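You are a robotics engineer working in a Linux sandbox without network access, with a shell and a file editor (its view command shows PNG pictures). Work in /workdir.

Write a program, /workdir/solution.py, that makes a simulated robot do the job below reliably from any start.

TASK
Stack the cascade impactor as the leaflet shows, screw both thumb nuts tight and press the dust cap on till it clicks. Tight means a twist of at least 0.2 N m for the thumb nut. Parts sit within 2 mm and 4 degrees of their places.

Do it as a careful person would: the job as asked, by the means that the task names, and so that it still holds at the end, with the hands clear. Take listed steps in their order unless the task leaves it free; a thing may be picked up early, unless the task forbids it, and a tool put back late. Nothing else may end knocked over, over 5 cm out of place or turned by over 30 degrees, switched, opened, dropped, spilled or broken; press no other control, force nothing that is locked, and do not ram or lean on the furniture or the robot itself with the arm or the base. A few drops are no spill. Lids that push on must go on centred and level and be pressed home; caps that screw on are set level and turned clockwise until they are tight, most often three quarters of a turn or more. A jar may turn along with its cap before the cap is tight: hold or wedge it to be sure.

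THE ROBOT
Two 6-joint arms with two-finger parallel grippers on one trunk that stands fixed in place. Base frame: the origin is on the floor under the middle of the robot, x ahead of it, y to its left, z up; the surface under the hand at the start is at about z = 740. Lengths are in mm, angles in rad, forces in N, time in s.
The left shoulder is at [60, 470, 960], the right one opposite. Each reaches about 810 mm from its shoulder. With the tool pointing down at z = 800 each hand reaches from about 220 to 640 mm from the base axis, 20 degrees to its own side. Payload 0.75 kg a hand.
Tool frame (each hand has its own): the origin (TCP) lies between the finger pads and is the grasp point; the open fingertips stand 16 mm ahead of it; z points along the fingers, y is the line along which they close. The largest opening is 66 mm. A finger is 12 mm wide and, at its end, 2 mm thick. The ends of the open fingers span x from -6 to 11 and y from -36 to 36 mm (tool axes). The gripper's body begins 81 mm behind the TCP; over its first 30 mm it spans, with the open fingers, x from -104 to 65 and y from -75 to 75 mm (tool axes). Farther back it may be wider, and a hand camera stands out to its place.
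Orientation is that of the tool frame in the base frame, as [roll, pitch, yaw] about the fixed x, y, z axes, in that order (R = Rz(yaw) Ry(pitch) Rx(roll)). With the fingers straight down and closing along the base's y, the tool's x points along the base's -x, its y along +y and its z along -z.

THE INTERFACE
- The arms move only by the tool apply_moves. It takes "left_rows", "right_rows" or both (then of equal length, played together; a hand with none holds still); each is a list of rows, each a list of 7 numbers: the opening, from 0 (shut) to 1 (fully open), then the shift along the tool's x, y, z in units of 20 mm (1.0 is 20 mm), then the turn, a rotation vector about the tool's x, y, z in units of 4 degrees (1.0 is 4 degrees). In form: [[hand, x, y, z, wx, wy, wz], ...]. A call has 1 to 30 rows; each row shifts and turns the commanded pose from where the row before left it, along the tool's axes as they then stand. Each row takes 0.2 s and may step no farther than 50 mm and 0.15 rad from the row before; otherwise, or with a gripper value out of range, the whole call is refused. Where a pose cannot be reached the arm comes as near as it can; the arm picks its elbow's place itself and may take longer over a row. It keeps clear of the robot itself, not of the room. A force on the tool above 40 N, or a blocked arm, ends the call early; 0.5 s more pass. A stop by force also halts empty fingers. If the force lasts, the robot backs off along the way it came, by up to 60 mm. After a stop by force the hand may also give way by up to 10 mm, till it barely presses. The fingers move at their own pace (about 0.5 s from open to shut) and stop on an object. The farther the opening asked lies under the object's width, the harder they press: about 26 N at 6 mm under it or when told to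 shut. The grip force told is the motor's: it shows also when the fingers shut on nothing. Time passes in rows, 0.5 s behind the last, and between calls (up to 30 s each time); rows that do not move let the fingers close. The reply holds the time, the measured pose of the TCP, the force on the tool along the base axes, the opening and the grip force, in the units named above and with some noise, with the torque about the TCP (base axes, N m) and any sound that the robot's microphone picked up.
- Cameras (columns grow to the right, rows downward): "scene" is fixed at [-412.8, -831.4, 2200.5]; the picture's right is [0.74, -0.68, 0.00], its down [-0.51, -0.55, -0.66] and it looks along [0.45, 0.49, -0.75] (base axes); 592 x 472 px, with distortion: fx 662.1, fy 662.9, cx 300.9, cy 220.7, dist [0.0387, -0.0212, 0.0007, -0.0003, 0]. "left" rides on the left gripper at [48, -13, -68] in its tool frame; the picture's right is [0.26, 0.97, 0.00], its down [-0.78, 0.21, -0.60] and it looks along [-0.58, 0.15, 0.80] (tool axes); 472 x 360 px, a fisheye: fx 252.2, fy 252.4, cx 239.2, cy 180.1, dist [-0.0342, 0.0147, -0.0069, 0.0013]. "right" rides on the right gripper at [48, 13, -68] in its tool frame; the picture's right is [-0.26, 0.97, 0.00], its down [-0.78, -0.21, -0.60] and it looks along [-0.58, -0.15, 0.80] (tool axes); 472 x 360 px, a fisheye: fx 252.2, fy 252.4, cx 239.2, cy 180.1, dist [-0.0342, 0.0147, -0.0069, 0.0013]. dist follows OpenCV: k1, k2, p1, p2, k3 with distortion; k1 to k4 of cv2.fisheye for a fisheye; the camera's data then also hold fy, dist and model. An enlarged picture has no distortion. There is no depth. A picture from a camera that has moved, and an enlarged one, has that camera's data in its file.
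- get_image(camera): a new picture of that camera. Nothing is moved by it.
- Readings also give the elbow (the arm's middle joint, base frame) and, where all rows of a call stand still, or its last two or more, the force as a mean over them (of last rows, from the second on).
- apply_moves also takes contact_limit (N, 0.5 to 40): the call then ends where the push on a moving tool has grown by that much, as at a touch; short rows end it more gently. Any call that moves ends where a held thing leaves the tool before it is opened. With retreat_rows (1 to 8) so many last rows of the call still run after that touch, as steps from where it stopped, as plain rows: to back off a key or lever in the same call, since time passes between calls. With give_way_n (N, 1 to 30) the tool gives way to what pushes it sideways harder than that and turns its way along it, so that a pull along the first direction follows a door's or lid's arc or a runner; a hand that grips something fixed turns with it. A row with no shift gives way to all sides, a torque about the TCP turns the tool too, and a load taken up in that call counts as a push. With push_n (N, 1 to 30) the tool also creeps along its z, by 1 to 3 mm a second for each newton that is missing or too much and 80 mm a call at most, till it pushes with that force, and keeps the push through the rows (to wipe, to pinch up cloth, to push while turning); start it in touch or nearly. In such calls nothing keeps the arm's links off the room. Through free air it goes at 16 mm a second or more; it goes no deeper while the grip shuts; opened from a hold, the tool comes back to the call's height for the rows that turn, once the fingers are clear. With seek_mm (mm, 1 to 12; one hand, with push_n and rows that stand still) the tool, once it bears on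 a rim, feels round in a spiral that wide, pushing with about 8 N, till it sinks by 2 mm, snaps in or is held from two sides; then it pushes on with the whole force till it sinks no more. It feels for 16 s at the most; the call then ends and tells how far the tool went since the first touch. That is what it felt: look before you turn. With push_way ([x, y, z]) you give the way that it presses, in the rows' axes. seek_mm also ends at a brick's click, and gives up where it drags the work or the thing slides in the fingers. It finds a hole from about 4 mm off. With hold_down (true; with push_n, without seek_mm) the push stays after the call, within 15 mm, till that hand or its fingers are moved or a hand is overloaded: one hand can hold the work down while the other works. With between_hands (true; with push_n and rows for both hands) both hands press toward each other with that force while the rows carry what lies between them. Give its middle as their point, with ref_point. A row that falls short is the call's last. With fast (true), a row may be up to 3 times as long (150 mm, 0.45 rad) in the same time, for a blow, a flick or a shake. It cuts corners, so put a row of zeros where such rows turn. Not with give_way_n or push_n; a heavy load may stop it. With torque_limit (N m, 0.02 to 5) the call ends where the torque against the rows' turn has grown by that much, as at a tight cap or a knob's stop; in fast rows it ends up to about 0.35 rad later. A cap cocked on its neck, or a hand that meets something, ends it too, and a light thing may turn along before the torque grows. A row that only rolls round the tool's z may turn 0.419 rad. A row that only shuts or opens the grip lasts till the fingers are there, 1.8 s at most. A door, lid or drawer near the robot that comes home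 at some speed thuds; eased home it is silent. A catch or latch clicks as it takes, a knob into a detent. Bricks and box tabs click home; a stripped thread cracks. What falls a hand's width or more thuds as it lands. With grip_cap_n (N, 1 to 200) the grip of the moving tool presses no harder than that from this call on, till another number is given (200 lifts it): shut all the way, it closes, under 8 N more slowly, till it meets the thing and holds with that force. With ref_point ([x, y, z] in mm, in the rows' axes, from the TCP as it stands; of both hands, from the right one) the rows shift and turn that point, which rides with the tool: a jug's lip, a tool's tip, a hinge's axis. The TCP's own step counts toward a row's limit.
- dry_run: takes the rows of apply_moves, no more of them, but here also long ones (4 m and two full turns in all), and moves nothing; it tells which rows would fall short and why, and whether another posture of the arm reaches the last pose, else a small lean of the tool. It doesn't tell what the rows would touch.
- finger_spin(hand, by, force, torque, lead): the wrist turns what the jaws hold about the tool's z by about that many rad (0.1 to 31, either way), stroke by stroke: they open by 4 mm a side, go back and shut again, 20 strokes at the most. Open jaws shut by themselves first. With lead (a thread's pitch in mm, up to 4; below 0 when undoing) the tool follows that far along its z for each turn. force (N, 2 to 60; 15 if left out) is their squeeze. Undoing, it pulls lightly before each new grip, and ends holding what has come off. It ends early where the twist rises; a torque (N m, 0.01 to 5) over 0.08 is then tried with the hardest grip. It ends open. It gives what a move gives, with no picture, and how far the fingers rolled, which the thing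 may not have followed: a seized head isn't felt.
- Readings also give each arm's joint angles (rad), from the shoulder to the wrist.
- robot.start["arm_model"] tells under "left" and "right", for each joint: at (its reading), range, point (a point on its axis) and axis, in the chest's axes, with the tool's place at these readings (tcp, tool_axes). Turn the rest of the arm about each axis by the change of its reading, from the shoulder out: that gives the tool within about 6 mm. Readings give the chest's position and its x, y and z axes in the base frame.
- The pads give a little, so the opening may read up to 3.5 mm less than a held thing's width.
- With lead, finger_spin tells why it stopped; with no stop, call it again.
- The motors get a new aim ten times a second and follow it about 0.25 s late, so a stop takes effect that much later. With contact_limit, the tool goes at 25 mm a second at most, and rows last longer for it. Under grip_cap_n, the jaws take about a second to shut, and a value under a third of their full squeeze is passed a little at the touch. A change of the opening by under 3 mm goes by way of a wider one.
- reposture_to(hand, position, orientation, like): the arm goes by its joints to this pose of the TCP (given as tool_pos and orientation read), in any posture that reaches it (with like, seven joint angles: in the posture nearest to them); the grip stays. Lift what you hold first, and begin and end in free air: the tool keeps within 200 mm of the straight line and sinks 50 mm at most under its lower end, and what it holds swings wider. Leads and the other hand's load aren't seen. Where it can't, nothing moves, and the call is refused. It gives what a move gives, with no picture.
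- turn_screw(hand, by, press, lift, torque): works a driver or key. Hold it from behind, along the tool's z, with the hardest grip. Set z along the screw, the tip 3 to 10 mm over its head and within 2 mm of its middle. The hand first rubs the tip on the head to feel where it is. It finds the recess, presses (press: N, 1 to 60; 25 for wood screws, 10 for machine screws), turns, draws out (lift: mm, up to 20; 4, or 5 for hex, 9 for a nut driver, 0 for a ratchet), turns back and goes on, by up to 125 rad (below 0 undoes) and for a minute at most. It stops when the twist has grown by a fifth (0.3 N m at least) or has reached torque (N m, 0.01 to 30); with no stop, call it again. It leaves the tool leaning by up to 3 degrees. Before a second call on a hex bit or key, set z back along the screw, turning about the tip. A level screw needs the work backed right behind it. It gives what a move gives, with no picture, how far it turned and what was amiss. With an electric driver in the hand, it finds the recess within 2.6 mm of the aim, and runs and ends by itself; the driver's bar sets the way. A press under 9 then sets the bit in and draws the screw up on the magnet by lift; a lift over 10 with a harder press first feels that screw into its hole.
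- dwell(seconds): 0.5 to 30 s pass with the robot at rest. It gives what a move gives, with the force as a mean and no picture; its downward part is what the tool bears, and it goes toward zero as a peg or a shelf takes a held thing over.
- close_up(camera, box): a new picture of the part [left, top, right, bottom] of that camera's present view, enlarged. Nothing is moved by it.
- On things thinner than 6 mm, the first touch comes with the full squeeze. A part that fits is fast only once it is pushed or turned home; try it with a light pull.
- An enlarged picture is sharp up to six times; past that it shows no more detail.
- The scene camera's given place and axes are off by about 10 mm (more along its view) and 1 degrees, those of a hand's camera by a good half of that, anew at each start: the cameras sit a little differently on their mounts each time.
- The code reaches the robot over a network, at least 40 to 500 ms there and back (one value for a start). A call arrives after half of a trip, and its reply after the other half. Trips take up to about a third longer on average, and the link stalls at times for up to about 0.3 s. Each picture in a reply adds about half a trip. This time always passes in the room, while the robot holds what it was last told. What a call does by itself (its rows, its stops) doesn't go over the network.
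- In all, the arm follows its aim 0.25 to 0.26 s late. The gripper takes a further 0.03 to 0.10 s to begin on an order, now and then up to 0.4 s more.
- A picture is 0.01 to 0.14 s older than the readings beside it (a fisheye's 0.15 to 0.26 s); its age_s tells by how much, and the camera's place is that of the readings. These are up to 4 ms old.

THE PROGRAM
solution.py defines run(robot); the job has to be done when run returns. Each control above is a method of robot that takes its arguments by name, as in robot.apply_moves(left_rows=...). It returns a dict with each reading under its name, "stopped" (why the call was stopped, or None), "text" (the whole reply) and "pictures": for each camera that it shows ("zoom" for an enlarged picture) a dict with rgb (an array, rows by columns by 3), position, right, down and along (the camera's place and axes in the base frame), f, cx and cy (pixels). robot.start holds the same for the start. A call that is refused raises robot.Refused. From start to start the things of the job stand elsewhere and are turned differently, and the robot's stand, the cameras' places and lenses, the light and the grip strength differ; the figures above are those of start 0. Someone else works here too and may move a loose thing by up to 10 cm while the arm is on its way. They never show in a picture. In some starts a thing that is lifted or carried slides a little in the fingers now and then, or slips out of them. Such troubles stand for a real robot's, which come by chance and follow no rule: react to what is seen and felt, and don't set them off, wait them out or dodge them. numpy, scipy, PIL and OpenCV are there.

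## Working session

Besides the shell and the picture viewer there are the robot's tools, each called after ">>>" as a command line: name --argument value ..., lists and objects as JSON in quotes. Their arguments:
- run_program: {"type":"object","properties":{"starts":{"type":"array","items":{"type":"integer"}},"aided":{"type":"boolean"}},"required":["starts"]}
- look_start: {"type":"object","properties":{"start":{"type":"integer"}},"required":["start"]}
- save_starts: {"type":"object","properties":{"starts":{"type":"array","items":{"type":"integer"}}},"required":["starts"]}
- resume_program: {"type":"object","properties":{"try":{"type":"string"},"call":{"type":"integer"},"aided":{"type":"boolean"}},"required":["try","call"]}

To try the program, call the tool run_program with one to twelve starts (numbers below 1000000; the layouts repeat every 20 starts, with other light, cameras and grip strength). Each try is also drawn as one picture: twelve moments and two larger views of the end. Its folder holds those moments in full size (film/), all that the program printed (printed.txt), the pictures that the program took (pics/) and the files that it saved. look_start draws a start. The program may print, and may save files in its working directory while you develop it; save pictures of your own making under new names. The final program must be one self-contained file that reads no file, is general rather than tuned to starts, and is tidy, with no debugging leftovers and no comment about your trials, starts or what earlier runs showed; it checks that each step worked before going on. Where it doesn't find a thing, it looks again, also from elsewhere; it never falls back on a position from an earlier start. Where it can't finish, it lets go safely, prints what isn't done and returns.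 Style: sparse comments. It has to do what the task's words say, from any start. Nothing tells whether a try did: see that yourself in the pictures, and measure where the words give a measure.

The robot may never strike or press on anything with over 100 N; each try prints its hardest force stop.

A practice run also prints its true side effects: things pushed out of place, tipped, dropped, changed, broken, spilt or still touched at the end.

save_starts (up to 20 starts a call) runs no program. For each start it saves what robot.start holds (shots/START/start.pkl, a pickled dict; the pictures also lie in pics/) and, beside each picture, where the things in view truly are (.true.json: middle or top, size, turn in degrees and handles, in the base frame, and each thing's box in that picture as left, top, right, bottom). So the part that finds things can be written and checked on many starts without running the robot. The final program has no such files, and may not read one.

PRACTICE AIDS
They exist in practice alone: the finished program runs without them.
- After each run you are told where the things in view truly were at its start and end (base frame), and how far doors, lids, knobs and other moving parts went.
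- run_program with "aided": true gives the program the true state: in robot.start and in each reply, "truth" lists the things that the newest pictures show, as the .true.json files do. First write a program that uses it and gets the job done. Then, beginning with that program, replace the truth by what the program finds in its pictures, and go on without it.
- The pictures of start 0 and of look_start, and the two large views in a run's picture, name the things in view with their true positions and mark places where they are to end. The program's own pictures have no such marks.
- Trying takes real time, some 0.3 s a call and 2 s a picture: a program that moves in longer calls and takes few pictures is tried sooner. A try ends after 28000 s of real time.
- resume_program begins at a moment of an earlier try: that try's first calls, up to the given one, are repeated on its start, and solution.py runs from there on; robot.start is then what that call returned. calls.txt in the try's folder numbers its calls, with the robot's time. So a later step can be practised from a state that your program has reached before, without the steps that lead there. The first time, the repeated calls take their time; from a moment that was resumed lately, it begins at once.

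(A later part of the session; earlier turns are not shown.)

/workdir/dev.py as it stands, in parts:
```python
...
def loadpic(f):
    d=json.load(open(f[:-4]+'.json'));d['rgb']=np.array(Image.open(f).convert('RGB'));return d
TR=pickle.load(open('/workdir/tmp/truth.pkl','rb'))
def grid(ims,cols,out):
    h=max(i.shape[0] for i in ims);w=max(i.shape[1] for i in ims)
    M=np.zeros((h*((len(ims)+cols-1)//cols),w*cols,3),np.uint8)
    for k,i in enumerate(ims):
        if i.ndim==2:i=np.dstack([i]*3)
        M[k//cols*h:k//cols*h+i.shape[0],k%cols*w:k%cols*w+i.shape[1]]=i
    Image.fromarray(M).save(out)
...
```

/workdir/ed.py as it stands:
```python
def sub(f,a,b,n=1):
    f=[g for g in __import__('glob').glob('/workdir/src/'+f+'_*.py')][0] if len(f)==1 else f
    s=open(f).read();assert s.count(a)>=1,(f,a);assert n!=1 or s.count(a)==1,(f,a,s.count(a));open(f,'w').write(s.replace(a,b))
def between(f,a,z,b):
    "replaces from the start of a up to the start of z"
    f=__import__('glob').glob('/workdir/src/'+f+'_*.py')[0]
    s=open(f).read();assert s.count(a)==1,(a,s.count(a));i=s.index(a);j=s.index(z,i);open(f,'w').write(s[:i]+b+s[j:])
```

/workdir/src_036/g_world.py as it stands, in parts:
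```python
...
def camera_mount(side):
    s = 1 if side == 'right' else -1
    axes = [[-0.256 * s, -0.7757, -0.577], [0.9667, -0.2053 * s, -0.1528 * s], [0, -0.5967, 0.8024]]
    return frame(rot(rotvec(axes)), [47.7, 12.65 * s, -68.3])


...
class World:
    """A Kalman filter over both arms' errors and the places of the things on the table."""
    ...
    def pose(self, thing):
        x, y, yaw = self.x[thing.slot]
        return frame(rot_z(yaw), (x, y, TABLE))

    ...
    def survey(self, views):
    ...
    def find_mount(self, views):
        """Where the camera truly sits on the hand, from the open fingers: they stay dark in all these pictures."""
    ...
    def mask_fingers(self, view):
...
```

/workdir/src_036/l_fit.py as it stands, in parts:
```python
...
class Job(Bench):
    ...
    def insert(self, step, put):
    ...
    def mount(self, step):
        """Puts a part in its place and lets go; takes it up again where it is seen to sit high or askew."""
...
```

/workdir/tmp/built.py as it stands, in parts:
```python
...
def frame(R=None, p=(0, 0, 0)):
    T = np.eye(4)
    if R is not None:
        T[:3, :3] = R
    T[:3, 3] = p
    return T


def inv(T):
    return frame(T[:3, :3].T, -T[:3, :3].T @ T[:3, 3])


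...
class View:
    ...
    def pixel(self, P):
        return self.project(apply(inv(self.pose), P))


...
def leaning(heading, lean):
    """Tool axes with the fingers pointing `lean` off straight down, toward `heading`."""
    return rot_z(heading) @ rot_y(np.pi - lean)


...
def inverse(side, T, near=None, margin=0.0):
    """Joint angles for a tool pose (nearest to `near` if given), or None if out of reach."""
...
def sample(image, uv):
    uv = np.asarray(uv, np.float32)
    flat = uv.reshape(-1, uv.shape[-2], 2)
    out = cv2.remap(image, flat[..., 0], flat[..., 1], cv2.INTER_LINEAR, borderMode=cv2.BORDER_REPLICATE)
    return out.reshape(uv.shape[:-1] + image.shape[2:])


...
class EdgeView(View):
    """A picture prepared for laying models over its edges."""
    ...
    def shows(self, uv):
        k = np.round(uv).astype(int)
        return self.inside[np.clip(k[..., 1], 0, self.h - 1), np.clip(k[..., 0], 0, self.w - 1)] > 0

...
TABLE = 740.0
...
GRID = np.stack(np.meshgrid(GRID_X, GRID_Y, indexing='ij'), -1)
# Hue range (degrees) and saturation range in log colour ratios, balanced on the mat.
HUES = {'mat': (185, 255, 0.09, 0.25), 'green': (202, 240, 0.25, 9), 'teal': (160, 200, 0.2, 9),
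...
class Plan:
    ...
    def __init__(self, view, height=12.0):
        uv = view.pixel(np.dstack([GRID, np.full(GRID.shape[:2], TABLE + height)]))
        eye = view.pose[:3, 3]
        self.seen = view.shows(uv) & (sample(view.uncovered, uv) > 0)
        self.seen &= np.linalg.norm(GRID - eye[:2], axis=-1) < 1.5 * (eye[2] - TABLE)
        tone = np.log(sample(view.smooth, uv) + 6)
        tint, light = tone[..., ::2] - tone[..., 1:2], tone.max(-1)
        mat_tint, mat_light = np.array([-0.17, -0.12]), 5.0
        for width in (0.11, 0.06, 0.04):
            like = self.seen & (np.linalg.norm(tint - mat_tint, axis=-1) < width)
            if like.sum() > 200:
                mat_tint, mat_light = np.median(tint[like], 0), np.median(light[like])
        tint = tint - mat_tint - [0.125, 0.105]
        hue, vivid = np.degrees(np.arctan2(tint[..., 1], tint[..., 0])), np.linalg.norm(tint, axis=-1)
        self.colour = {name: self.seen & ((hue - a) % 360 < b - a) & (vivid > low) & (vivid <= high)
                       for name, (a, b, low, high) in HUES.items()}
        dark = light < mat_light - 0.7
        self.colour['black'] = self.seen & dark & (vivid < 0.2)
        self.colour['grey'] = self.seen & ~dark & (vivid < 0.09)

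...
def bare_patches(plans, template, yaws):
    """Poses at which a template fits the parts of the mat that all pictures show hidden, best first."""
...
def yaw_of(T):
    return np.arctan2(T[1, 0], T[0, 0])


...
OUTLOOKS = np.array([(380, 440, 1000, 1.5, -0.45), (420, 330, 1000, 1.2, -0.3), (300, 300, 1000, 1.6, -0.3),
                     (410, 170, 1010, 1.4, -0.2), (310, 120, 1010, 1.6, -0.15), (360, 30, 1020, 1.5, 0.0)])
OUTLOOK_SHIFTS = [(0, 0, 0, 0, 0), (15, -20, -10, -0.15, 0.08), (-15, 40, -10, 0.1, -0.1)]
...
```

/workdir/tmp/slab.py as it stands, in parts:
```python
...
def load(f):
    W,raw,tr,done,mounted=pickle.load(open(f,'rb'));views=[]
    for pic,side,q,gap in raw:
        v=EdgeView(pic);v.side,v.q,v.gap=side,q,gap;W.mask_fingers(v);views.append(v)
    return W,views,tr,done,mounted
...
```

View /workdir/tmp/a.png

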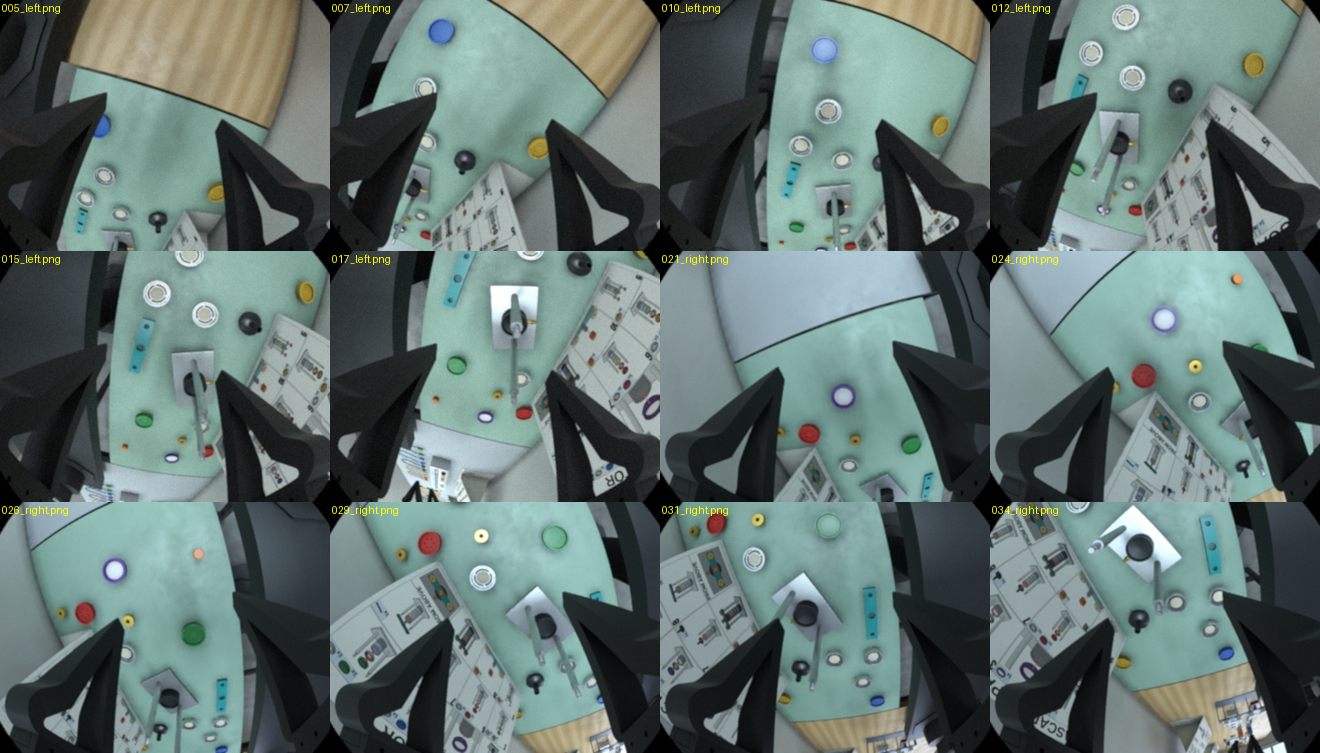

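```bash
cd /workdir && cat tmp/rv2.py; sed -n 50,86p solution.py; sed -n 372,503p solution.py
```

```text
import sys;sys.path.insert(0,'/workdir/tmp')
from slab import *
import g_world;N=[];g_world.note=lambda *a,**k:N.append(a)
def report(W,tr,things):
    o=[]
    for t in things:
        if not t.known:o.append(t.name[:5]+' UNKNOWN');continue
        c=[u for u in tr if u['name'].split()[-1]==t.name.split()[-1]];u=min(c,key=lambda u:np.linalg.norm(W.x[t.slot][:2]-u['centre'][:2]))
        o.append(f"{t.name[:5]} {np.linalg.norm(W.x[t.slot][:2]-u['centre'][:2]):.0f}"+(f"/{(np.degrees(W.x[t.slot][2])-u['yaw']+90)%180-90:.1f}" if t is W.base else f"/t{np.degrees(t.tip):.0f}"*bool(t.tip)))
    return o
if __name__=='__main__':
  for f in sorted(glob.glob('tmp/tours/*.pkl'))[int(sys.argv[1])::2]:
    W,views,tr,done,m=load(f);t0=time.time();cnt=[]
    if f.endswith('_0.pkl'):
        mo=W.mount;W=World();W.mount=mo
    c0=World.candidates
    def cand(s,v,p,t,*a):
        r=c0(s,v,p,t,*a);cnt.extend([round(float(x.match),2) for x in r]*(t is s.base));return r
    W.candidates=cand.__get__(W)
    if f.endswith('_0.pkl'):W.survey(views);o=[x.split()[-1] for x in report(W,tr,W.things)]
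    else:
        r=W.review(views);o=report(W,tr,[t for t in W.things if t.loose and (t.doubtful or t is W.base)]),[(x[0][:5],x[2]) for x in N[-1][1]],m
    print(f[10:-4],done,o,cnt,round(time.time()-t0),flush=True)
# Cameras

class View:
    """A picture with its fisheye lens; points are in the camera's frame (x right, y down, z ahead)."""

    def __init__(self, pic):
        self.pic, self.rgb = pic, np.ascontiguousarray(pic['rgb'], np.uint8)
        self.h, self.w = self.rgb.shape[:2]
        self.f = np.array([pic['f'], pic['fy']], float)
        self.c = np.array([pic['cx'], pic['cy']], float)
        self.dist = np.array(pic['dist'], float)
        self.pose = frame(np.c_[pic['right'], pic['down'], pic['along']], pic['position'])

    def stretch(self, angle):
        k, s = self.dist, angle * angle
        return 1 + s * (k[0] + s * (k[1] + s * (k[2] + s * k[3])))

    def project(self, P):
        r = np.maximum(np.hypot(P[..., 0], P[..., 1]), 1e-9)
        angle = np.minimum(np.arctan2(r, P[..., 2]), 1.6)
        return P[..., :2] * (angle * self.stretch(angle) / r)[..., None] * self.f + self.c

    def ray(self, uv):
        m = (uv - self.c) / self.f
        angle = r = max(np.linalg.norm(m), 1e-9)
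        for _ in range(6):
            angle = r / self.stretch(angle)
        return np.r_[m / r * np.sin(angle), np.cos(angle)]

    def pixel(self, P):
        return self.project(apply(inv(self.pose), P))


# Kinematics

UPPER_ARM, FOREARM, HAND_LENGTH = np.array([59.5, 0.0, 300.0]), 300.0, 199.8
Q_LOW = np.array([-3.05, -1.81, 0.035, -3.05, -1.83, -3.05])
class EdgeView(View):
    """A picture prepared for laying models over its edges."""

    def __init__(self, pic):
        super().__init__(pic)
        self.smooth = cv2.GaussianBlur(self.rgb.astype(np.float32), (0, 0), 0.7)
        tone = np.log(self.smooth + 25)
        gx, gy = cv2.Sobel(tone, -1, 1, 0) / 8, cv2.Sobel(tone, -1, 0, 1) / 8
        power = (gx * gx + gy * gy).sum(-1)
        self.grain = np.dstack([(gx * gx - gy * gy).sum(-1), 2 * (gx * gy).sum(-1)]) / (power + 0.004)[..., None]
        self.inside = np.zeros((self.h, self.w), np.uint8)
        self.inside[3:-3, 3:-3] = 1
        v, u = np.mgrid[:self.h, :self.w]
        self.inside[np.hypot(u - self.c[0], v - self.c[1]) > 0.98 * self.f[0]] = 0
        self.grain *= self.inside[..., None]
        self.blockers = []

    def shows(self, uv):
        k = np.round(uv).astype(int)
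        return self.inside[np.clip(k[..., 1], 0, self.h - 1), np.clip(k[..., 0], 0, self.w - 1)] > 0

    def model_edges(self, solids, T):
        """The edge points of a model that this picture can show, and their share of all that face it."""
        eye = apply(inv(T), self.pose[:3, 3])
        E = np.vstack([s.edges(eye) for s in solids])
        E = E[unhidden(solids, E[:, :3], eye)]
        whole = max(E[:, 6].sum(), 1)
        P = apply(inv(self.pose) @ T, E[:, :3])
        E = E[self.shows(self.project(P)) & (P[:, 2] > 10)]
        for others, B in self.blockers:
            to_blocker = inv(self.pose @ B) @ T
            E = E[unhidden(others, apply(to_blocker, E[:, :3]), apply(to_blocker, eye))]
        return E, E[:, 6].sum() / whole

    def trace(self, E, T):
        """Pixels and unit normals of model edges."""
        M = inv(self.pose) @ T
        uv = self.project(apply(M, E[:, :3]))
        along = self.project(apply(M, E[:, :3] + 0.2 * E[:, 3:6])) - uv
        return uv, unit(along[:, ::-1] * [1, -1])

    def overlays(self, solids, T, reach, scales=(1.0,)):
        """For each scale, how well the model meets the picture's edges at every shift of up to `reach` pixels."""
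        E = self.model_edges(solids, T)[0]
        E = E[::len(E) // 150 + 1]
        uv, n = self.trace(E, T)
        origin = self.pixel(T[:3, 3])
        wanted = (np.c_[n[:, 0] ** 2 - n[:, 1] ** 2, 2 * n[:, 0] * n[:, 1]] * E[:, 6:]).astype(np.float32)
        pad = 2 * reach + 1
        grain = cv2.copyMakeBorder(self.grain, pad, pad, pad, pad, cv2.BORDER_CONSTANT)
        windows = np.lib.stride_tricks.sliding_window_view(grain, (pad, pad), (0, 1))
        for scale in scales:
            k = np.round(origin + (uv - origin) * scale).astype(int) + pad - reach
            k = np.clip(k, 0, [self.w + pad, self.h + pad])
            yield np.einsum('ncvu,nc->vu', windows[k[:, 1], k[:, 0]], wanted) / float(E[:, 6].sum() + 5)

    def search(self, solids, T, reach, scales=(1.0,)):
        """Slides the model over the picture; gives the best score and the pose moved there."""
        scores = np.array(list(self.overlays(solids, T, reach, scales)))
        k, v, u = np.unravel_index(scores.argmax(), scores.shape)
        far = np.linalg.norm(T[:3, 3] - self.pose[:3, 3]) / scales[k]
        sight = self.ray(self.pixel(T[:3, 3]) + [u - reach, v - reach])
        return scores.max(), frame(T[:3, :3], apply(self.pose, sight * far))

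    def nearest_edges(self, uv, n, width):
        steps = np.arange(-int(5 * width) - 3, int(5 * width) + 4) * 0.5
        line = sample(self.smooth, uv[:, None] + steps[:, None] * n[:, None])
        rise = line[:, 2:] - line[:, :-2]
        level = line[:, 2:-2] + 25
        a, b, c = (np.linalg.norm(r / level, axis=-1) for r in (rise[:, :-2], rise[:, 1:-1], rise[:, 2:]))
        place = steps[2:-2] + 0.25 * (a - c) / np.minimum(a - 2 * b + c, -1e-6)
        strength = np.where((b >= a) & (b > c), b * b / (b * b + 0.004), 0)
        pick = np.arange(len(uv)), (strength * np.sqrt(b) * np.exp(-0.5 * (steps[2:-2] / width) ** 2)).argmax(1)
        offset = np.clip(place[pick], steps[0], steps[-1])
        g = unit(sample(self.grain, uv + offset[:, None] * n))
        aligned = g[:, 0] * (n[:, 0] ** 2 - n[:, 1] ** 2) + g[:, 1] * 2 * n[:, 0] * n[:, 1]
        return offset, strength[pick] * np.clip(2 * aligned - 0.8, 0, 1)

    def fit(self, solids, T, slack, prior=None, widths=(2.5, 1.5, 1, 1)):
        """Refines a pose on the edges; slack is the covariance of the prior pose (base axes)."""
        prior = T if prior is None else prior
        pull = np.linalg.inv(slack)
        for k, width in enumerate(widths):
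            if k % 2 == 0:
                E, shown = self.model_edges(solids, T)
            if len(E) < 15:
                return Fit(T, np.zeros((6, 6)), np.zeros(6), 0.0, 0.0, 0)
            uv, n = self.trace(E, T)
            offset, strength = self.nearest_edges(uv, n, width)
            arm = E[:, :3] @ T[:3, :3].T
            G = np.stack([((self.pixel(arm + T[:3, 3] + 0.1 * e) - uv) * n).sum(1) * 10 for e in np.eye(3)], 1)
            J = np.c_[G, np.cross(arm, G)]
            miss = offset
            for _ in range(4):
                w = E[:, 6] * strength / (1 + (miss / (0.6 * width)) ** 2) ** 2
                H = (J * w[:, None]).T @ J
                step = np.linalg.solve(H + pull, J.T @ (w * offset) + pull @ difference(prior, T))
                miss = offset - J @ step
            T = nudge(T, step)
        met = E[:, 6] * np.minimum(2 * strength, 1) * np.exp(-0.5 * (miss / width) ** 2)
        return Fit(T, H, J.T @ (w * miss), met.sum() / E[:, 6].sum(), shown, len(E))


def search_jointly(views, solids, turns, point, span):
    """For each of these orientations, the place near a point that suits all pictures best; best first."""
    places = point + np.mgrid[-15:16, -15:16, -15:16].reshape(3, -1).T * span / 15
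    shifts = [np.round(view.pixel(places) - view.pixel(point)).astype(int) for view in views]
    found = []
    for R in turns:
        total = 0
        for view, shift in zip(views, shifts):
            reach = int(np.abs(shift).max())
            scores = cv2.GaussianBlur(next(view.overlays(solids, frame(R, point), reach)), (0, 0), 0.7 + span / 20)
            total = total + scores[shift[:, 1] + reach, shift[:, 0] + reach]
        found.append((total.max(), frame(R, places[total.argmax()])))
    return [T for _, T in sorted(found, key=lambda f: -f[0])]


def fit_jointly(views, solids, T):
    """Refines a pose on several pictures at once; gives the mean match and the pose."""
    for width in (4, 3, 2, 1.5, 1.5, 1):
        fits = [view.fit(solids, T, spread(0.6 * width, 0.012 * width**2), widths=(width, width)) for view in views]
        weights = [np.linalg.solve(np.eye(6) + f.information @ spread(0.5, 0.01), f.information) for f in fits]
        pull = sum(w @ difference(f.pose, T) for w, f in zip(weights, fits))
        T = nudge(T, np.linalg.solve(sum(weights) + 0.01 * np.eye(6), pull))
    return sum(f.match * f.shown for f in fits) / sum(f.shown + 0.05 for f in fits), T


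# Colours

TABLE = 740.0
LEAFLET_HALF_WIDTH, LEAFLET_HEIGHT, LEAFLET_LEAN = 210.0, 296.0, np.radians(15)
```

```bash
cd /workdir && export OMP_NUM_THREADS=1 && cat > tmp/sv.py <<'E'
import sys,time;sys.path.insert(0,'/workdir')
from dev import *
from l_fit import *
import g_world;g_world.note=lambda *a,**k:None
def tour(d,n=0,W=None):
    fs=sorted((f for f in glob.glob(d+'/pics/*.png') if not f.split('/')[-1].startswith('000')),key=lambda f:int(f.split('/')[-1].split('_')[0]))[12*n:12*n+12]
    views=[]
    for k,f in enumerate(fs):
        v=EdgeView(loadpic(f));v.side='left' if 'left' in f else 'right';o=1 if v.side=='left' else -1
        x,y,z,h,l=(OUTLOOKS+OUTLOOK_SHIFTS[n%3])[k%6]
        v.q=inverse(v.side,v.pose@inv(camera_mount(v.side)),inverse(v.side,frame(leaning(-h*o,l),(x,y*o,z))),-.1);v.gap=66.0;views.append(v)
    if W is None:
        W=World();W.find_mount(views[:6]);W.find_mount(views[6:])
    for v in views:W.mask_fingers(v)
    return W,views
def report(W,k):
    o=[]
    for t in W.things:
        if not t.known:o.append(t.name[:5]+' ??');continue
        c=[u for u in TR[k%20] if u['name'].split()[-1]==t.name.split()[-1]];u=min(c,key=lambda u:np.linalg.norm(W.x[t.slot][:2]-u['centre'][:2]))
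        o.append(f"{t.name[:3]} {np.linalg.norm(W.x[t.slot][:2]-u['centre'][:2]):.0f}"+(f"/{(np.degrees(W.x[t.slot][2])-u['yaw']+90)%180-90:.1f}" if t is W.base else ''))
    return ' '.join(o)
if __name__=='__main__':
    d=sys.argv[1];k=int(d.split('start')[-1]);t0=time.time()
    W,views=tour(d);print([(W.mount[s]-camera_mount(s))[:3,3] for s in W.mount])
    W.survey(views);print(report(W,k),W.leaflet[:2,3],time.time()-t0)
    plans=W.plans
    print([(T[:2,3],round(np.degrees(yaw_of(T)))) for T in itertools.islice(bare_patches(plans,slab_template,np.radians(np.arange(-90,90,3))),8)])
    mat=np.minimum(sum(p.colour['mat']*1. for p in plans)/np.clip(sum(p.seen*1. for p in plans),1,3),1)
    grid([(mat*255).astype(np.uint8)]+[(p.colour['mat']*175+p.seen*80).astype(np.uint8) for p in plans[3:6]+plans[8:]],2,'tmp/a.png')
    pickle.dump((W,views),open('tmp/sv151.pkl','wb'))
E
python tmp/sv.py runs/036_start151
```

```text
[array([6.91, 0.02, 2.28]), array([ 6.84, -3.65,  1.01])]
red 8 blu 5 yel 8 fil 7 gre 8 yok 7 dus 7 base ?? inl 8 col 7 col 5 col 5 col 8 thu 8 thu 9 [ 778. -362.] 10.28470778465271
[(array([ 606., -392.]), -90), (array([692., 308.]), -90), (array([ 296., -538.]), 0), (array([408., 486.]), 0), (array([560., 488.]), 0), (array([468., 486.]), 0), (array([ 356., -538.]), 0), (array([692., 368.]), -90)]
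```

View /workdir/tmp/a.png

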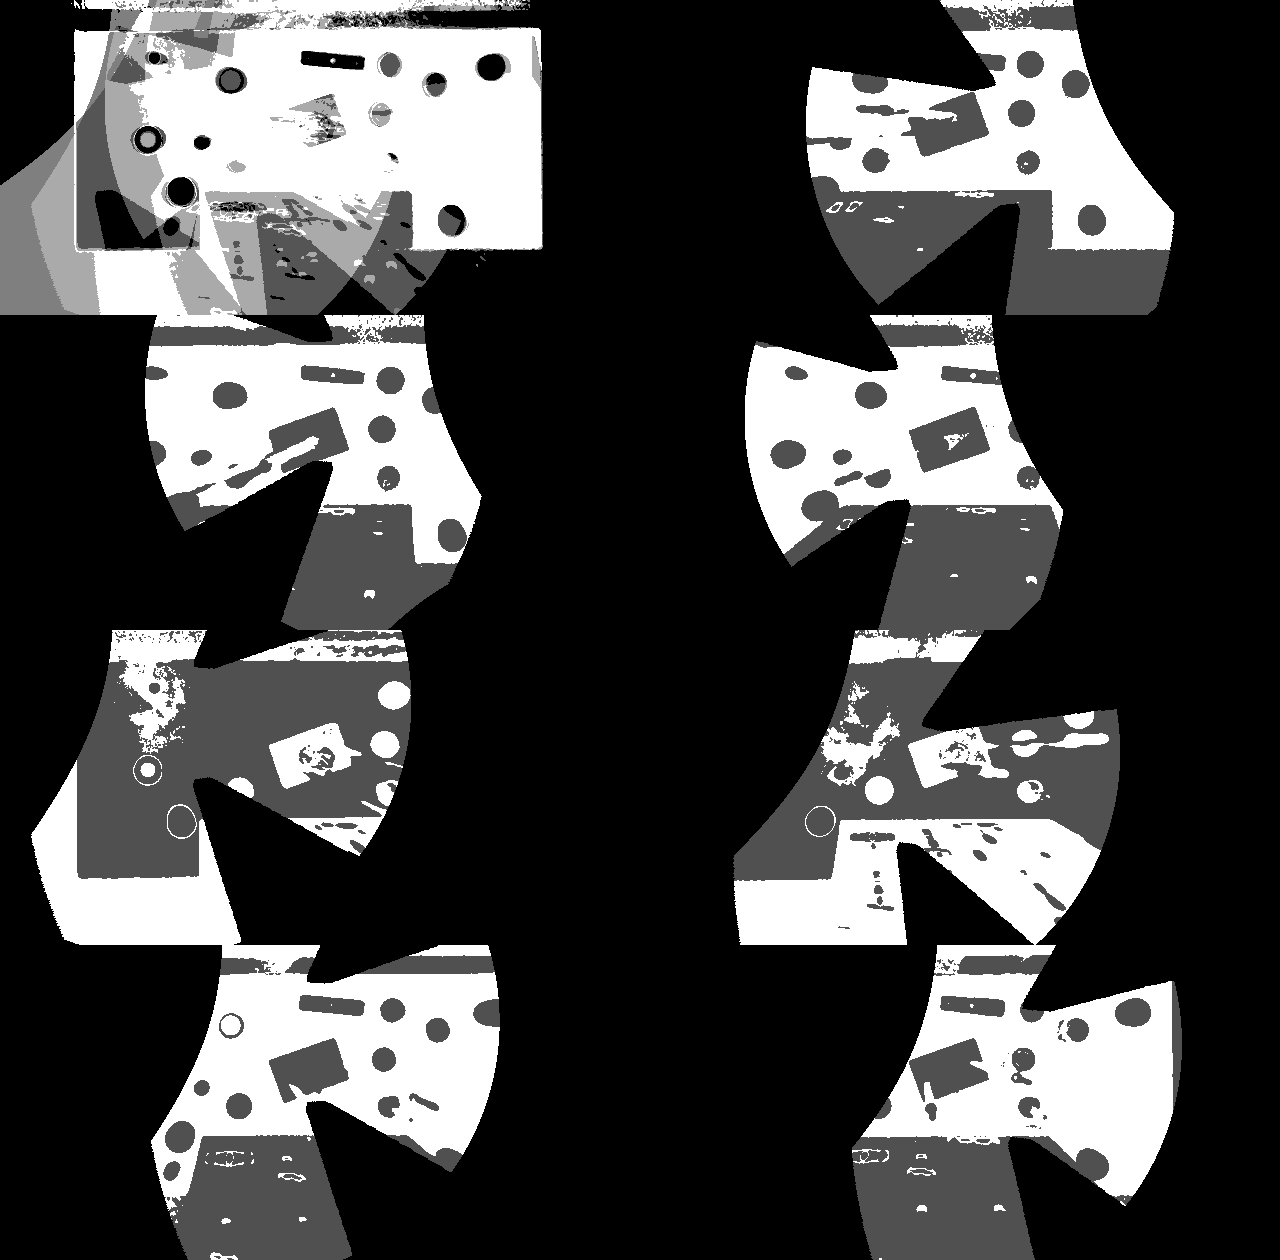

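```bash
cd /workdir && export OMP_NUM_THREADS=1 && cat > tmp/mt.py <<'E'
import sys,time;sys.path.insert(0,'/workdir')
from dev import *
from l_fit import *
G=GRID[::3,::3];core=(np.abs(G-(410,0))<(110,380)).all(-1)
W=World();rows=[];U={}
ds=sorted(glob.glob('runs/03[0-6]_*')+glob.glob('runs/02[478]_*'))[int(sys.argv[1])::2]
for d in ds:
    fs=sorted((f for f in glob.glob(d+'/pics/*.png') if not f.split('/')[-1].startswith('000') and 'scene' not in f),key=lambda f:int(f.split('/')[-1].split('_')[0]))[:12]
    if len(fs)<12 or ['left' in f for f in fs]!=[True]*6+[False]*6:continue
    for k,f in enumerate(fs):
        v=EdgeView(loadpic(f));v.side='left' if 'left' in f else 'right';v.gap=66.;W.mask_fingers(v)
        uv=v.pixel(np.dstack([G,np.full(G.shape[:2],TABLE+12)]));eye=v.pose[:3,3]
        seen=v.shows(uv)&(sample(v.uncovered,uv)>0)&(np.linalg.norm(G-eye[:2],axis=-1)<1.5*(eye[2]-TABLE))
        tone=np.log(sample(v.smooth,uv)+6);tint=tone[...,::2]-tone[...,1:2]
        def ms(m,ws):
            for w in ws:
                like=seen&(np.linalg.norm(tint-m,axis=-1)<w)
                if like.sum()>22:m=np.median(tint[like],0)
            return m
        old=ms(np.array([-.17,-.12]),(.11,.06,.04));c=np.median(tint[seen&core],0);new=ms(c,(.06,.04))
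        share=(np.linalg.norm(tint[seen&core]-c,axis=-1)<.05).mean()
        rows.append((d,k,old,c,new,(seen&core).sum()*9,share))
pickle.dump(rows,open(f'tmp/mt{sys.argv[1]}.pkl','wb'))
E
(timeout 100 python tmp/mt.py 0 & timeout 100 python tmp/mt.py 1; wait); python - <<'E'
import pickle,numpy as np
np.set_printoptions(precision=3,suppress=True)
R=pickle.load(open('tmp/mt0.pkl','rb'))+pickle.load(open('tmp/mt1.pkl','rb'))
print(len(R)//12,'tours; core cells min',min(r[5] for r in R),'share pct',np.percentile([r[6] for r in R],[0,1,10,50]))
N=np.array([r[4] for r in R]);print('new range',N.min(0),np.median(N,0),N.max(0))
d=np.array([np.linalg.norm(r[2]-r[4]) for r in R]);print('old-new',np.percentile(d,[50,90,99,100]))
e=np.array([np.linalg.norm(r[3]-r[4]) for r in R]);print('core-new',np.percentile(e,[50,90,99,100]))
for r,x in zip(R,d):
    if x>.015:print(r)
s=np.linalg.norm(N.reshape(-1,6,2)-np.median(N.reshape(-1,6,2),1)[:,None],axis=-1).ravel();print('spread within camera',np.percentile(s,[50,90,99,100]))
for k in np.argsort(-s)[:4]:print(s[k],R[k])
E
```

```text
96 tours; core cells min 19107 share pct [0.46  0.56  0.666 0.732]
new range [-0.272 -0.23 ] [-0.169 -0.123] [ 0.013 -0.012]
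old-new [0.    0.    0.11  0.211]
core-new [0.007 0.019 0.028 0.033]
('runs/032_start4011', 6, array([-0.168, -0.079], dtype=float32), array([-0.258, -0.018], dtype=float32), array([-0.258, -0.016], dtype=float32), np.int64(19539), np.float64(0.7010594196222939))
('runs/032_start4011', 7, array([-0.165,  0.007], dtype=float32), array([-0.237, -0.008], dtype=float32), array([-0.254, -0.013], dtype=float32), np.int64(20709), np.float64(0.7005649717514124))
('runs/032_start4011', 8, array([-0.23,  0.  ], dtype=float32), array([-0.246, -0.009], dtype=float32), array([-0.261, -0.016], dtype=float32), np.int64(27414), np.float64(0.7091267235718975))
('runs/032_start4011', 9, array([-0.174, -0.039], dtype=float32), array([-0.249, -0.01 ], dtype=float32), array([-0.261, -0.019], dtype=float32), np.int64(32634), np.float64(0.7686155543298401))
('runs/032_start4011', 10, array([-0.24 , -0.004], dtype=float32), array([-0.255, -0.015], dtype=float32), array([-0.262, -0.018], dtype=float32), np.int64(32112), np.float64(0.7780269058295964))
('runs/032_start4011', 11, array([-0.213, -0.035], dtype=float32), array([-0.261, -0.019], dtype=float32), array([-0.266, -0.021], dtype=float32), np.int64(27612), np.float64(0.7646675358539765))
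('runs/033_start4011', 6, array([-0.166, -0.085], dtype=float32), array([-0.258, -0.018], dtype=float32), array([-0.258, -0.016], dtype=float32), np.int64(19638), np.float64(0.7030247479376719))
('runs/033_start4011', 7, array([-0.146, -0.042], dtype=float32), array([-0.238, -0.008], dtype=float32), array([-0.253, -0.013], dtype=float32), np.int64(20745), np.float64(0.7049891540130152))
('runs/033_start4011', 8, array([-0.227,  0.002], dtype=float32), array([-0.247, -0.009], dtype=float32), array([-0.261, -0.016], dtype=float32), np.int64(27315), np.float64(0.7103789126853377))
('runs/033_start4011', 9, array([-0.206, -0.042], dtype=float32), array([-0.249, -0.01 ], dtype=float32), array([-0.261, -0.018], dtype=float32), np.int64(32382), np.float64(0.7679266259032796))
('runs/033_start4011', 11, array([-0.206, -0.03 ], dtype=float32), array([-0.261, -0.019], dtype=float32), array([-0.266, -0.022], dtype=float32), np.int64(27576), np.float64(0.7672976501305483))
('runs/036_start151', 7, array([-0.176, -0.004], dtype=float32), array([-0.252, -0.03 ], dtype=float32), array([-0.261, -0.035], dtype=float32), np.int64(20853), np.float64(0.7246439361242987))
('runs/036_start151', 8, array([-0.142, -0.001], dtype=float32), array([-0.253, -0.032], dtype=float32), array([-0.267, -0.038], dtype=float32), np.int64(27360), np.float64(0.7003289473684211))
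('runs/036_start151', 9, array([-0.143,  0.004], dtype=float32), array([-0.258, -0.031], dtype=float32), array([-0.266, -0.037], dtype=float32), np.int64(32436), np.float64(0.7899556048834628))
('runs/036_start151', 10, array([-0.25 , -0.024], dtype=float32), array([-0.265, -0.035], dtype=float32), array([-0.27 , -0.037], dtype=float32), np.int64(32085), np.float64(0.7798036465638148))
('runs/036_start151', 11, array([-0.219, -0.033], dtype=float32), array([-0.268, -0.037], dtype=float32), array([-0.272, -0.039], dtype=float32), np.int64(27621), np.float64(0.7875529488432714))
('runs/031_start4011', 6, array([-0.173, -0.085], dtype=float32), array([-0.259, -0.018], dtype=float32), array([-0.259, -0.016], dtype=float32), np.int64(19494), np.float64(0.703601108033241))
('runs/031_start4011', 7, array([-0.132, -0.051], dtype=float32), array([-0.239, -0.007], dtype=float32), array([-0.254, -0.012], dtype=float32), np.int64(20601), np.float64(0.7038007863695938))
('runs/031_start4011', 8, array([-0.199, -0.051], dtype=float32), array([-0.248, -0.009], dtype=float32), array([-0.261, -0.016], dtype=float32), np.int64(27324), np.float64(0.7140974967061924))
('runs/031_start4011', 9, array([-0.195, -0.018], dtype=float32), array([-0.25, -0.01], dtype=float32), array([-0.262, -0.018], dtype=float32), np.int64(32508), np.float64(0.7643964562569213))
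('runs/031_start4011', 10, array([-0.238, -0.006], dtype=float32), array([-0.256, -0.014], dtype=float32), array([-0.263, -0.018], dtype=float32), np.int64(32265), np.float64(0.7760111576011157))
('runs/031_start4011', 11, array([-0.206, -0.035], dtype=float32), array([-0.262, -0.018], dtype=float32), array([-0.267, -0.021], dtype=float32), np.int64(27702), np.float64(0.7667316439246263))
('runs/032_start4001', 6, array([-0.17, -0.12]), array([ 0.014, -0.23 ], dtype=float32), array([ 0.007, -0.228], dtype=float32), np.int64(19305), np.float64(0.5953379953379954))
('runs/032_start4001', 7, array([-0.17, -0.12]), array([ 0.028, -0.216], dtype=float32), array([ 0.013, -0.225], dtype=float32), np.int64(20430), np.float64(0.5973568281938326))
('runs/032_start4001', 8, array([-0.17, -0.12]), array([ 0.025, -0.22 ], dtype=float32), array([ 0.002, -0.229], dtype=float32), np.int64(27099), np.float64(0.6051145798737961))
('runs/032_start4001', 9, array([-0.135, -0.177], dtype=float32), array([ 0.01 , -0.224], dtype=float32), array([-0.001, -0.23 ], dtype=float32), np.int64(31896), np.float64(0.6681715575620768))
('runs/032_start4001', 10, array([-0.154, -0.115], dtype=float32), array([ 0.004, -0.227], dtype=float32), array([-0.002, -0.23 ], dtype=float32), np.int64(31635), np.float64(0.6634423897581793))
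('runs/032_start4001', 11, array([-0.17, -0.12]), array([ 0.001, -0.227], dtype=float32), array([-0.002, -0.23 ], dtype=float32), np.int64(27486), np.float64(0.7079240340537001))
spread within camera [0.003 0.007 0.013 0.016]
0.01609625 ('runs/031_start4003', 7, array([-0.126, -0.18 ], dtype=float32), array([-0.098, -0.162], dtype=float32), array([-0.124, -0.179], dtype=float32), np.int64(20574), np.float64(0.5131233595800525))
0.015385006 ('runs/031_start4002', 5, array([-0.098, -0.197], dtype=float32), array([-0.091, -0.194], dtype=float32), array([-0.098, -0.197], dtype=float32), np.int64(27720), np.float64(0.6597402597402597))
0.015046713 ('runs/034_start108', 7, array([-0.189, -0.093], dtype=float32), array([-0.179, -0.087], dtype=float32), array([-0.189, -0.093], dtype=float32), np.int64(20871), np.float64(0.6804657179818887))
0.014765548 ('runs/030_start74', 5, array([-0.171, -0.172], dtype=float32), array([-0.17 , -0.171], dtype=float32), array([-0.171, -0.172], dtype=float32), np.int64(27711), np.float64(0.7590126664501462))
```

```bash
cd /workdir && export OMP_NUM_THREADS=1 && python - <<'E'
from ed import *
sub('f',"# Hue range (degrees)","MOSTLY_MAT = (np.abs(GRID - (410, 0)) < (110, 380)).all(-1)\n# Hue range (degrees)")
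sub('f','''        mat_tint, mat_light = np.array([-0.17, -0.12]), 5.0
        for width in (0.11, 0.06, 0.04):
            like = self.seen & (np.linalg.norm(tint - mat_tint, axis=-1) < width)
            if like.sum() > 200:
                mat_tint, mat_light = np.median(tint[like], 0), np.median(light[like])
        tint = tint - mat_tint - [0.125, 0.105]
''','''        mat = self.seen & MOSTLY_MAT
        for width in (0.06, 0.04):
            like = self.seen & (np.linalg.norm(tint - np.median(tint[mat], 0), axis=-1) < width)
            mat = like if like.sum() > 200 else mat
        tint = tint - np.median(tint[mat], 0) - [0.125, 0.105]
''')
sub('f',"dark = light < mat_light - 0.7","dark = light < np.median(light[mat]) - 0.7")
E
cat > tmp/sv2.py <<'E'
import sys;sys.path.insert(0,'/workdir/tmp')
from sv import *
for d in sys.argv[1:]:
    k=int(d.split('start')[-1]);W,views=tour(d);W.survey(views);u=[u for u in TR[k%20] if u['name']=='leaflet'][0]
    print(k,report(W,k),'leaflet',W.leaflet[:2,3]+(57.5,0)-u['centre'][:2],flush=True)
E
(timeout 120 python tmp/sv2.py runs/036_start151 runs/032_start4001 runs/036_start141 runs/036_start146 runs/034_start108 runs/035_start100 runs/034_start103 > tmp/ea1.txt 2>&1 & timeout 120 python tmp/sv2.py runs/032_start4011 runs/036_start158 runs/036_start150 runs/036_start153 runs/031_start4003 runs/031_start4002 runs/034_start114 > tmp/ea2.txt 2>&1; wait); cat tmp/ea1.txt tmp/ea2.txt; python build.py; diff tmp/built.py tmp/sol_036.py
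```

```text
151 red 8 blu 5 yel 8 fil 7 gre 7 yok 5 dus 6 bas 6/0.4 inl 8 col 6 col 5 col 7 col 5 thu 8 thu 6 leaflet [4.5 0. ]
4001 red 6 blu 5 yel 6 fil 6 gre 6 yok 7 dus 4 bas 6/-0.4 inl 6 col 5 col 5 col 6 col 6 thu 6 thu 5 leaflet [-11.5  -2. ]
141 red 6 blu 5 yel 6 fil 7 gre 7 yok 8 dus 6 bas 6/-0.3 inl 6 col 6 col 5 col 7 col 6 thu 7 thu 6 leaflet [-7.5 -2. ]
146 red 7 blu 7 yel 6 fil 8 gre 7 yok 6 dus 8 bas 7/0.0 inl 6 col 6 col 6 col 8 col 7 thu 8 thu 9 leaflet [ 0.5 -7. ]
108 red 2 blu 4 yel 4 fil 3 gre 2 yok 1 dus 3 bas 2/0.6 inl 3 col 2 col 1 col 3 col 4 thu 2 thu 1 leaflet [-5.5  8. ]
100 red 2 blu 5 yel 5 fil 4 gre 2 yok 2 dus 2 bas 3/0.4 inl 5 col 4 col 3 col 2 col 3 thu 2 thu 3 leaflet [-1.5  6. ]
103 red 5 blu 6 yel 6 fil 5 gre 5 yok 5 dus 6 bas 6/-0.6 inl 6 col 6 col 5 col 6 col 5 thu 5 thu 6 leaflet [ 1.5 -1. ]
4011 red 5 blu 6 yel 6 fil 5 gre 5 yok 4 dus 5 bas 5/0.3 inl 6 col 5 col 6 col 4 col 4 thu 5 thu 5 leaflet [0.5 0. ]
158 red 3 blu 0 yel 3 fil 4 gre 1 yok 2 dus 3 bas 1/-0.0 inl 2 col 2 col 3 col 4 col 3 thu 3 thu 4 leaflet [-3.5  2. ]
150 red 6 blu 8 yel 7 fil 5 gre 4 yok 5 dus 6 bas 6/-0.0 inl 7 col 7 col 7 col 7 col 6 thu 5 thu 5 leaflet [1.5 1. ]
153 red 6 blu 6 yel 5 fil 6 gre 6 yok 4 dus 6 bas 6/0.2 inl 6 col 5 col 5 col 6 col 5 thu 6 thu 6 leaflet [4.5 0. ]
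4003 red 6 blu 8 yel 8 fil 6 gre 7 yok 5 dus 8 bas 7/-0.4 inl 6 col 7 col 8 col 6 col 6 thu 6 thu 8 leaflet [-0.5 -3. ]
4002 red 3 blu 5 yel 4 fil 1 gre 5 yok 1 dus 2 bas 3/0.5 inl 6 col 3 col 4 col 3 col 5 thu 6 thu 5 leaflet [-1.5  6. ]
114 red 9 blu 6 yel 5 fil 12 gre 9 yok 7 dus 8 bas 6/0.8 inl 6 col 9 col 4 col 4 col 5 thu 7 thu 6 leaflet [2.5 8. ]
unused: []
2271 lines; long: []
507d506
< MOSTLY_MAT = (np.abs(GRID - (410, 0)) < (110, 380)).all(-1)
524,528c523,528
<         mat = self.seen & MOSTLY_MAT
<         for width in (0.06, 0.04):
<             like = self.seen & (np.linalg.norm(tint - np.median(tint[mat], 0), axis=-1) < width)
<             mat = like if like.sum() > 200 else mat
<         tint = tint - np.median(tint[mat], 0) - [0.125, 0.105]
---
>         mat_tint, mat_light = np.array([-0.17, -0.12]), 5.0
>         for width in (0.11, 0.06, 0.04):
>             like = self.seen & (np.linalg.norm(tint - mat_tint, axis=-1) < width)
>             if like.sum() > 200:
>                 mat_tint, mat_light = np.median(tint[like], 0), np.median(light[like])
>         tint = tint - mat_tint - [0.125, 0.105]
532c532
<         dark = light < np.median(light[mat]) - 0.7
---
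>         dark = light < mat_light - 0.7
```

```bash
cd /workdir && python build.py install && cp solution.py tmp/sol_037.py && cp -r src src_037 && grep -n -E "# dev|truth|pickle|open\(|note\(|save\(" solution.py
```

```text
unused: []
2271 lines; long: []
```

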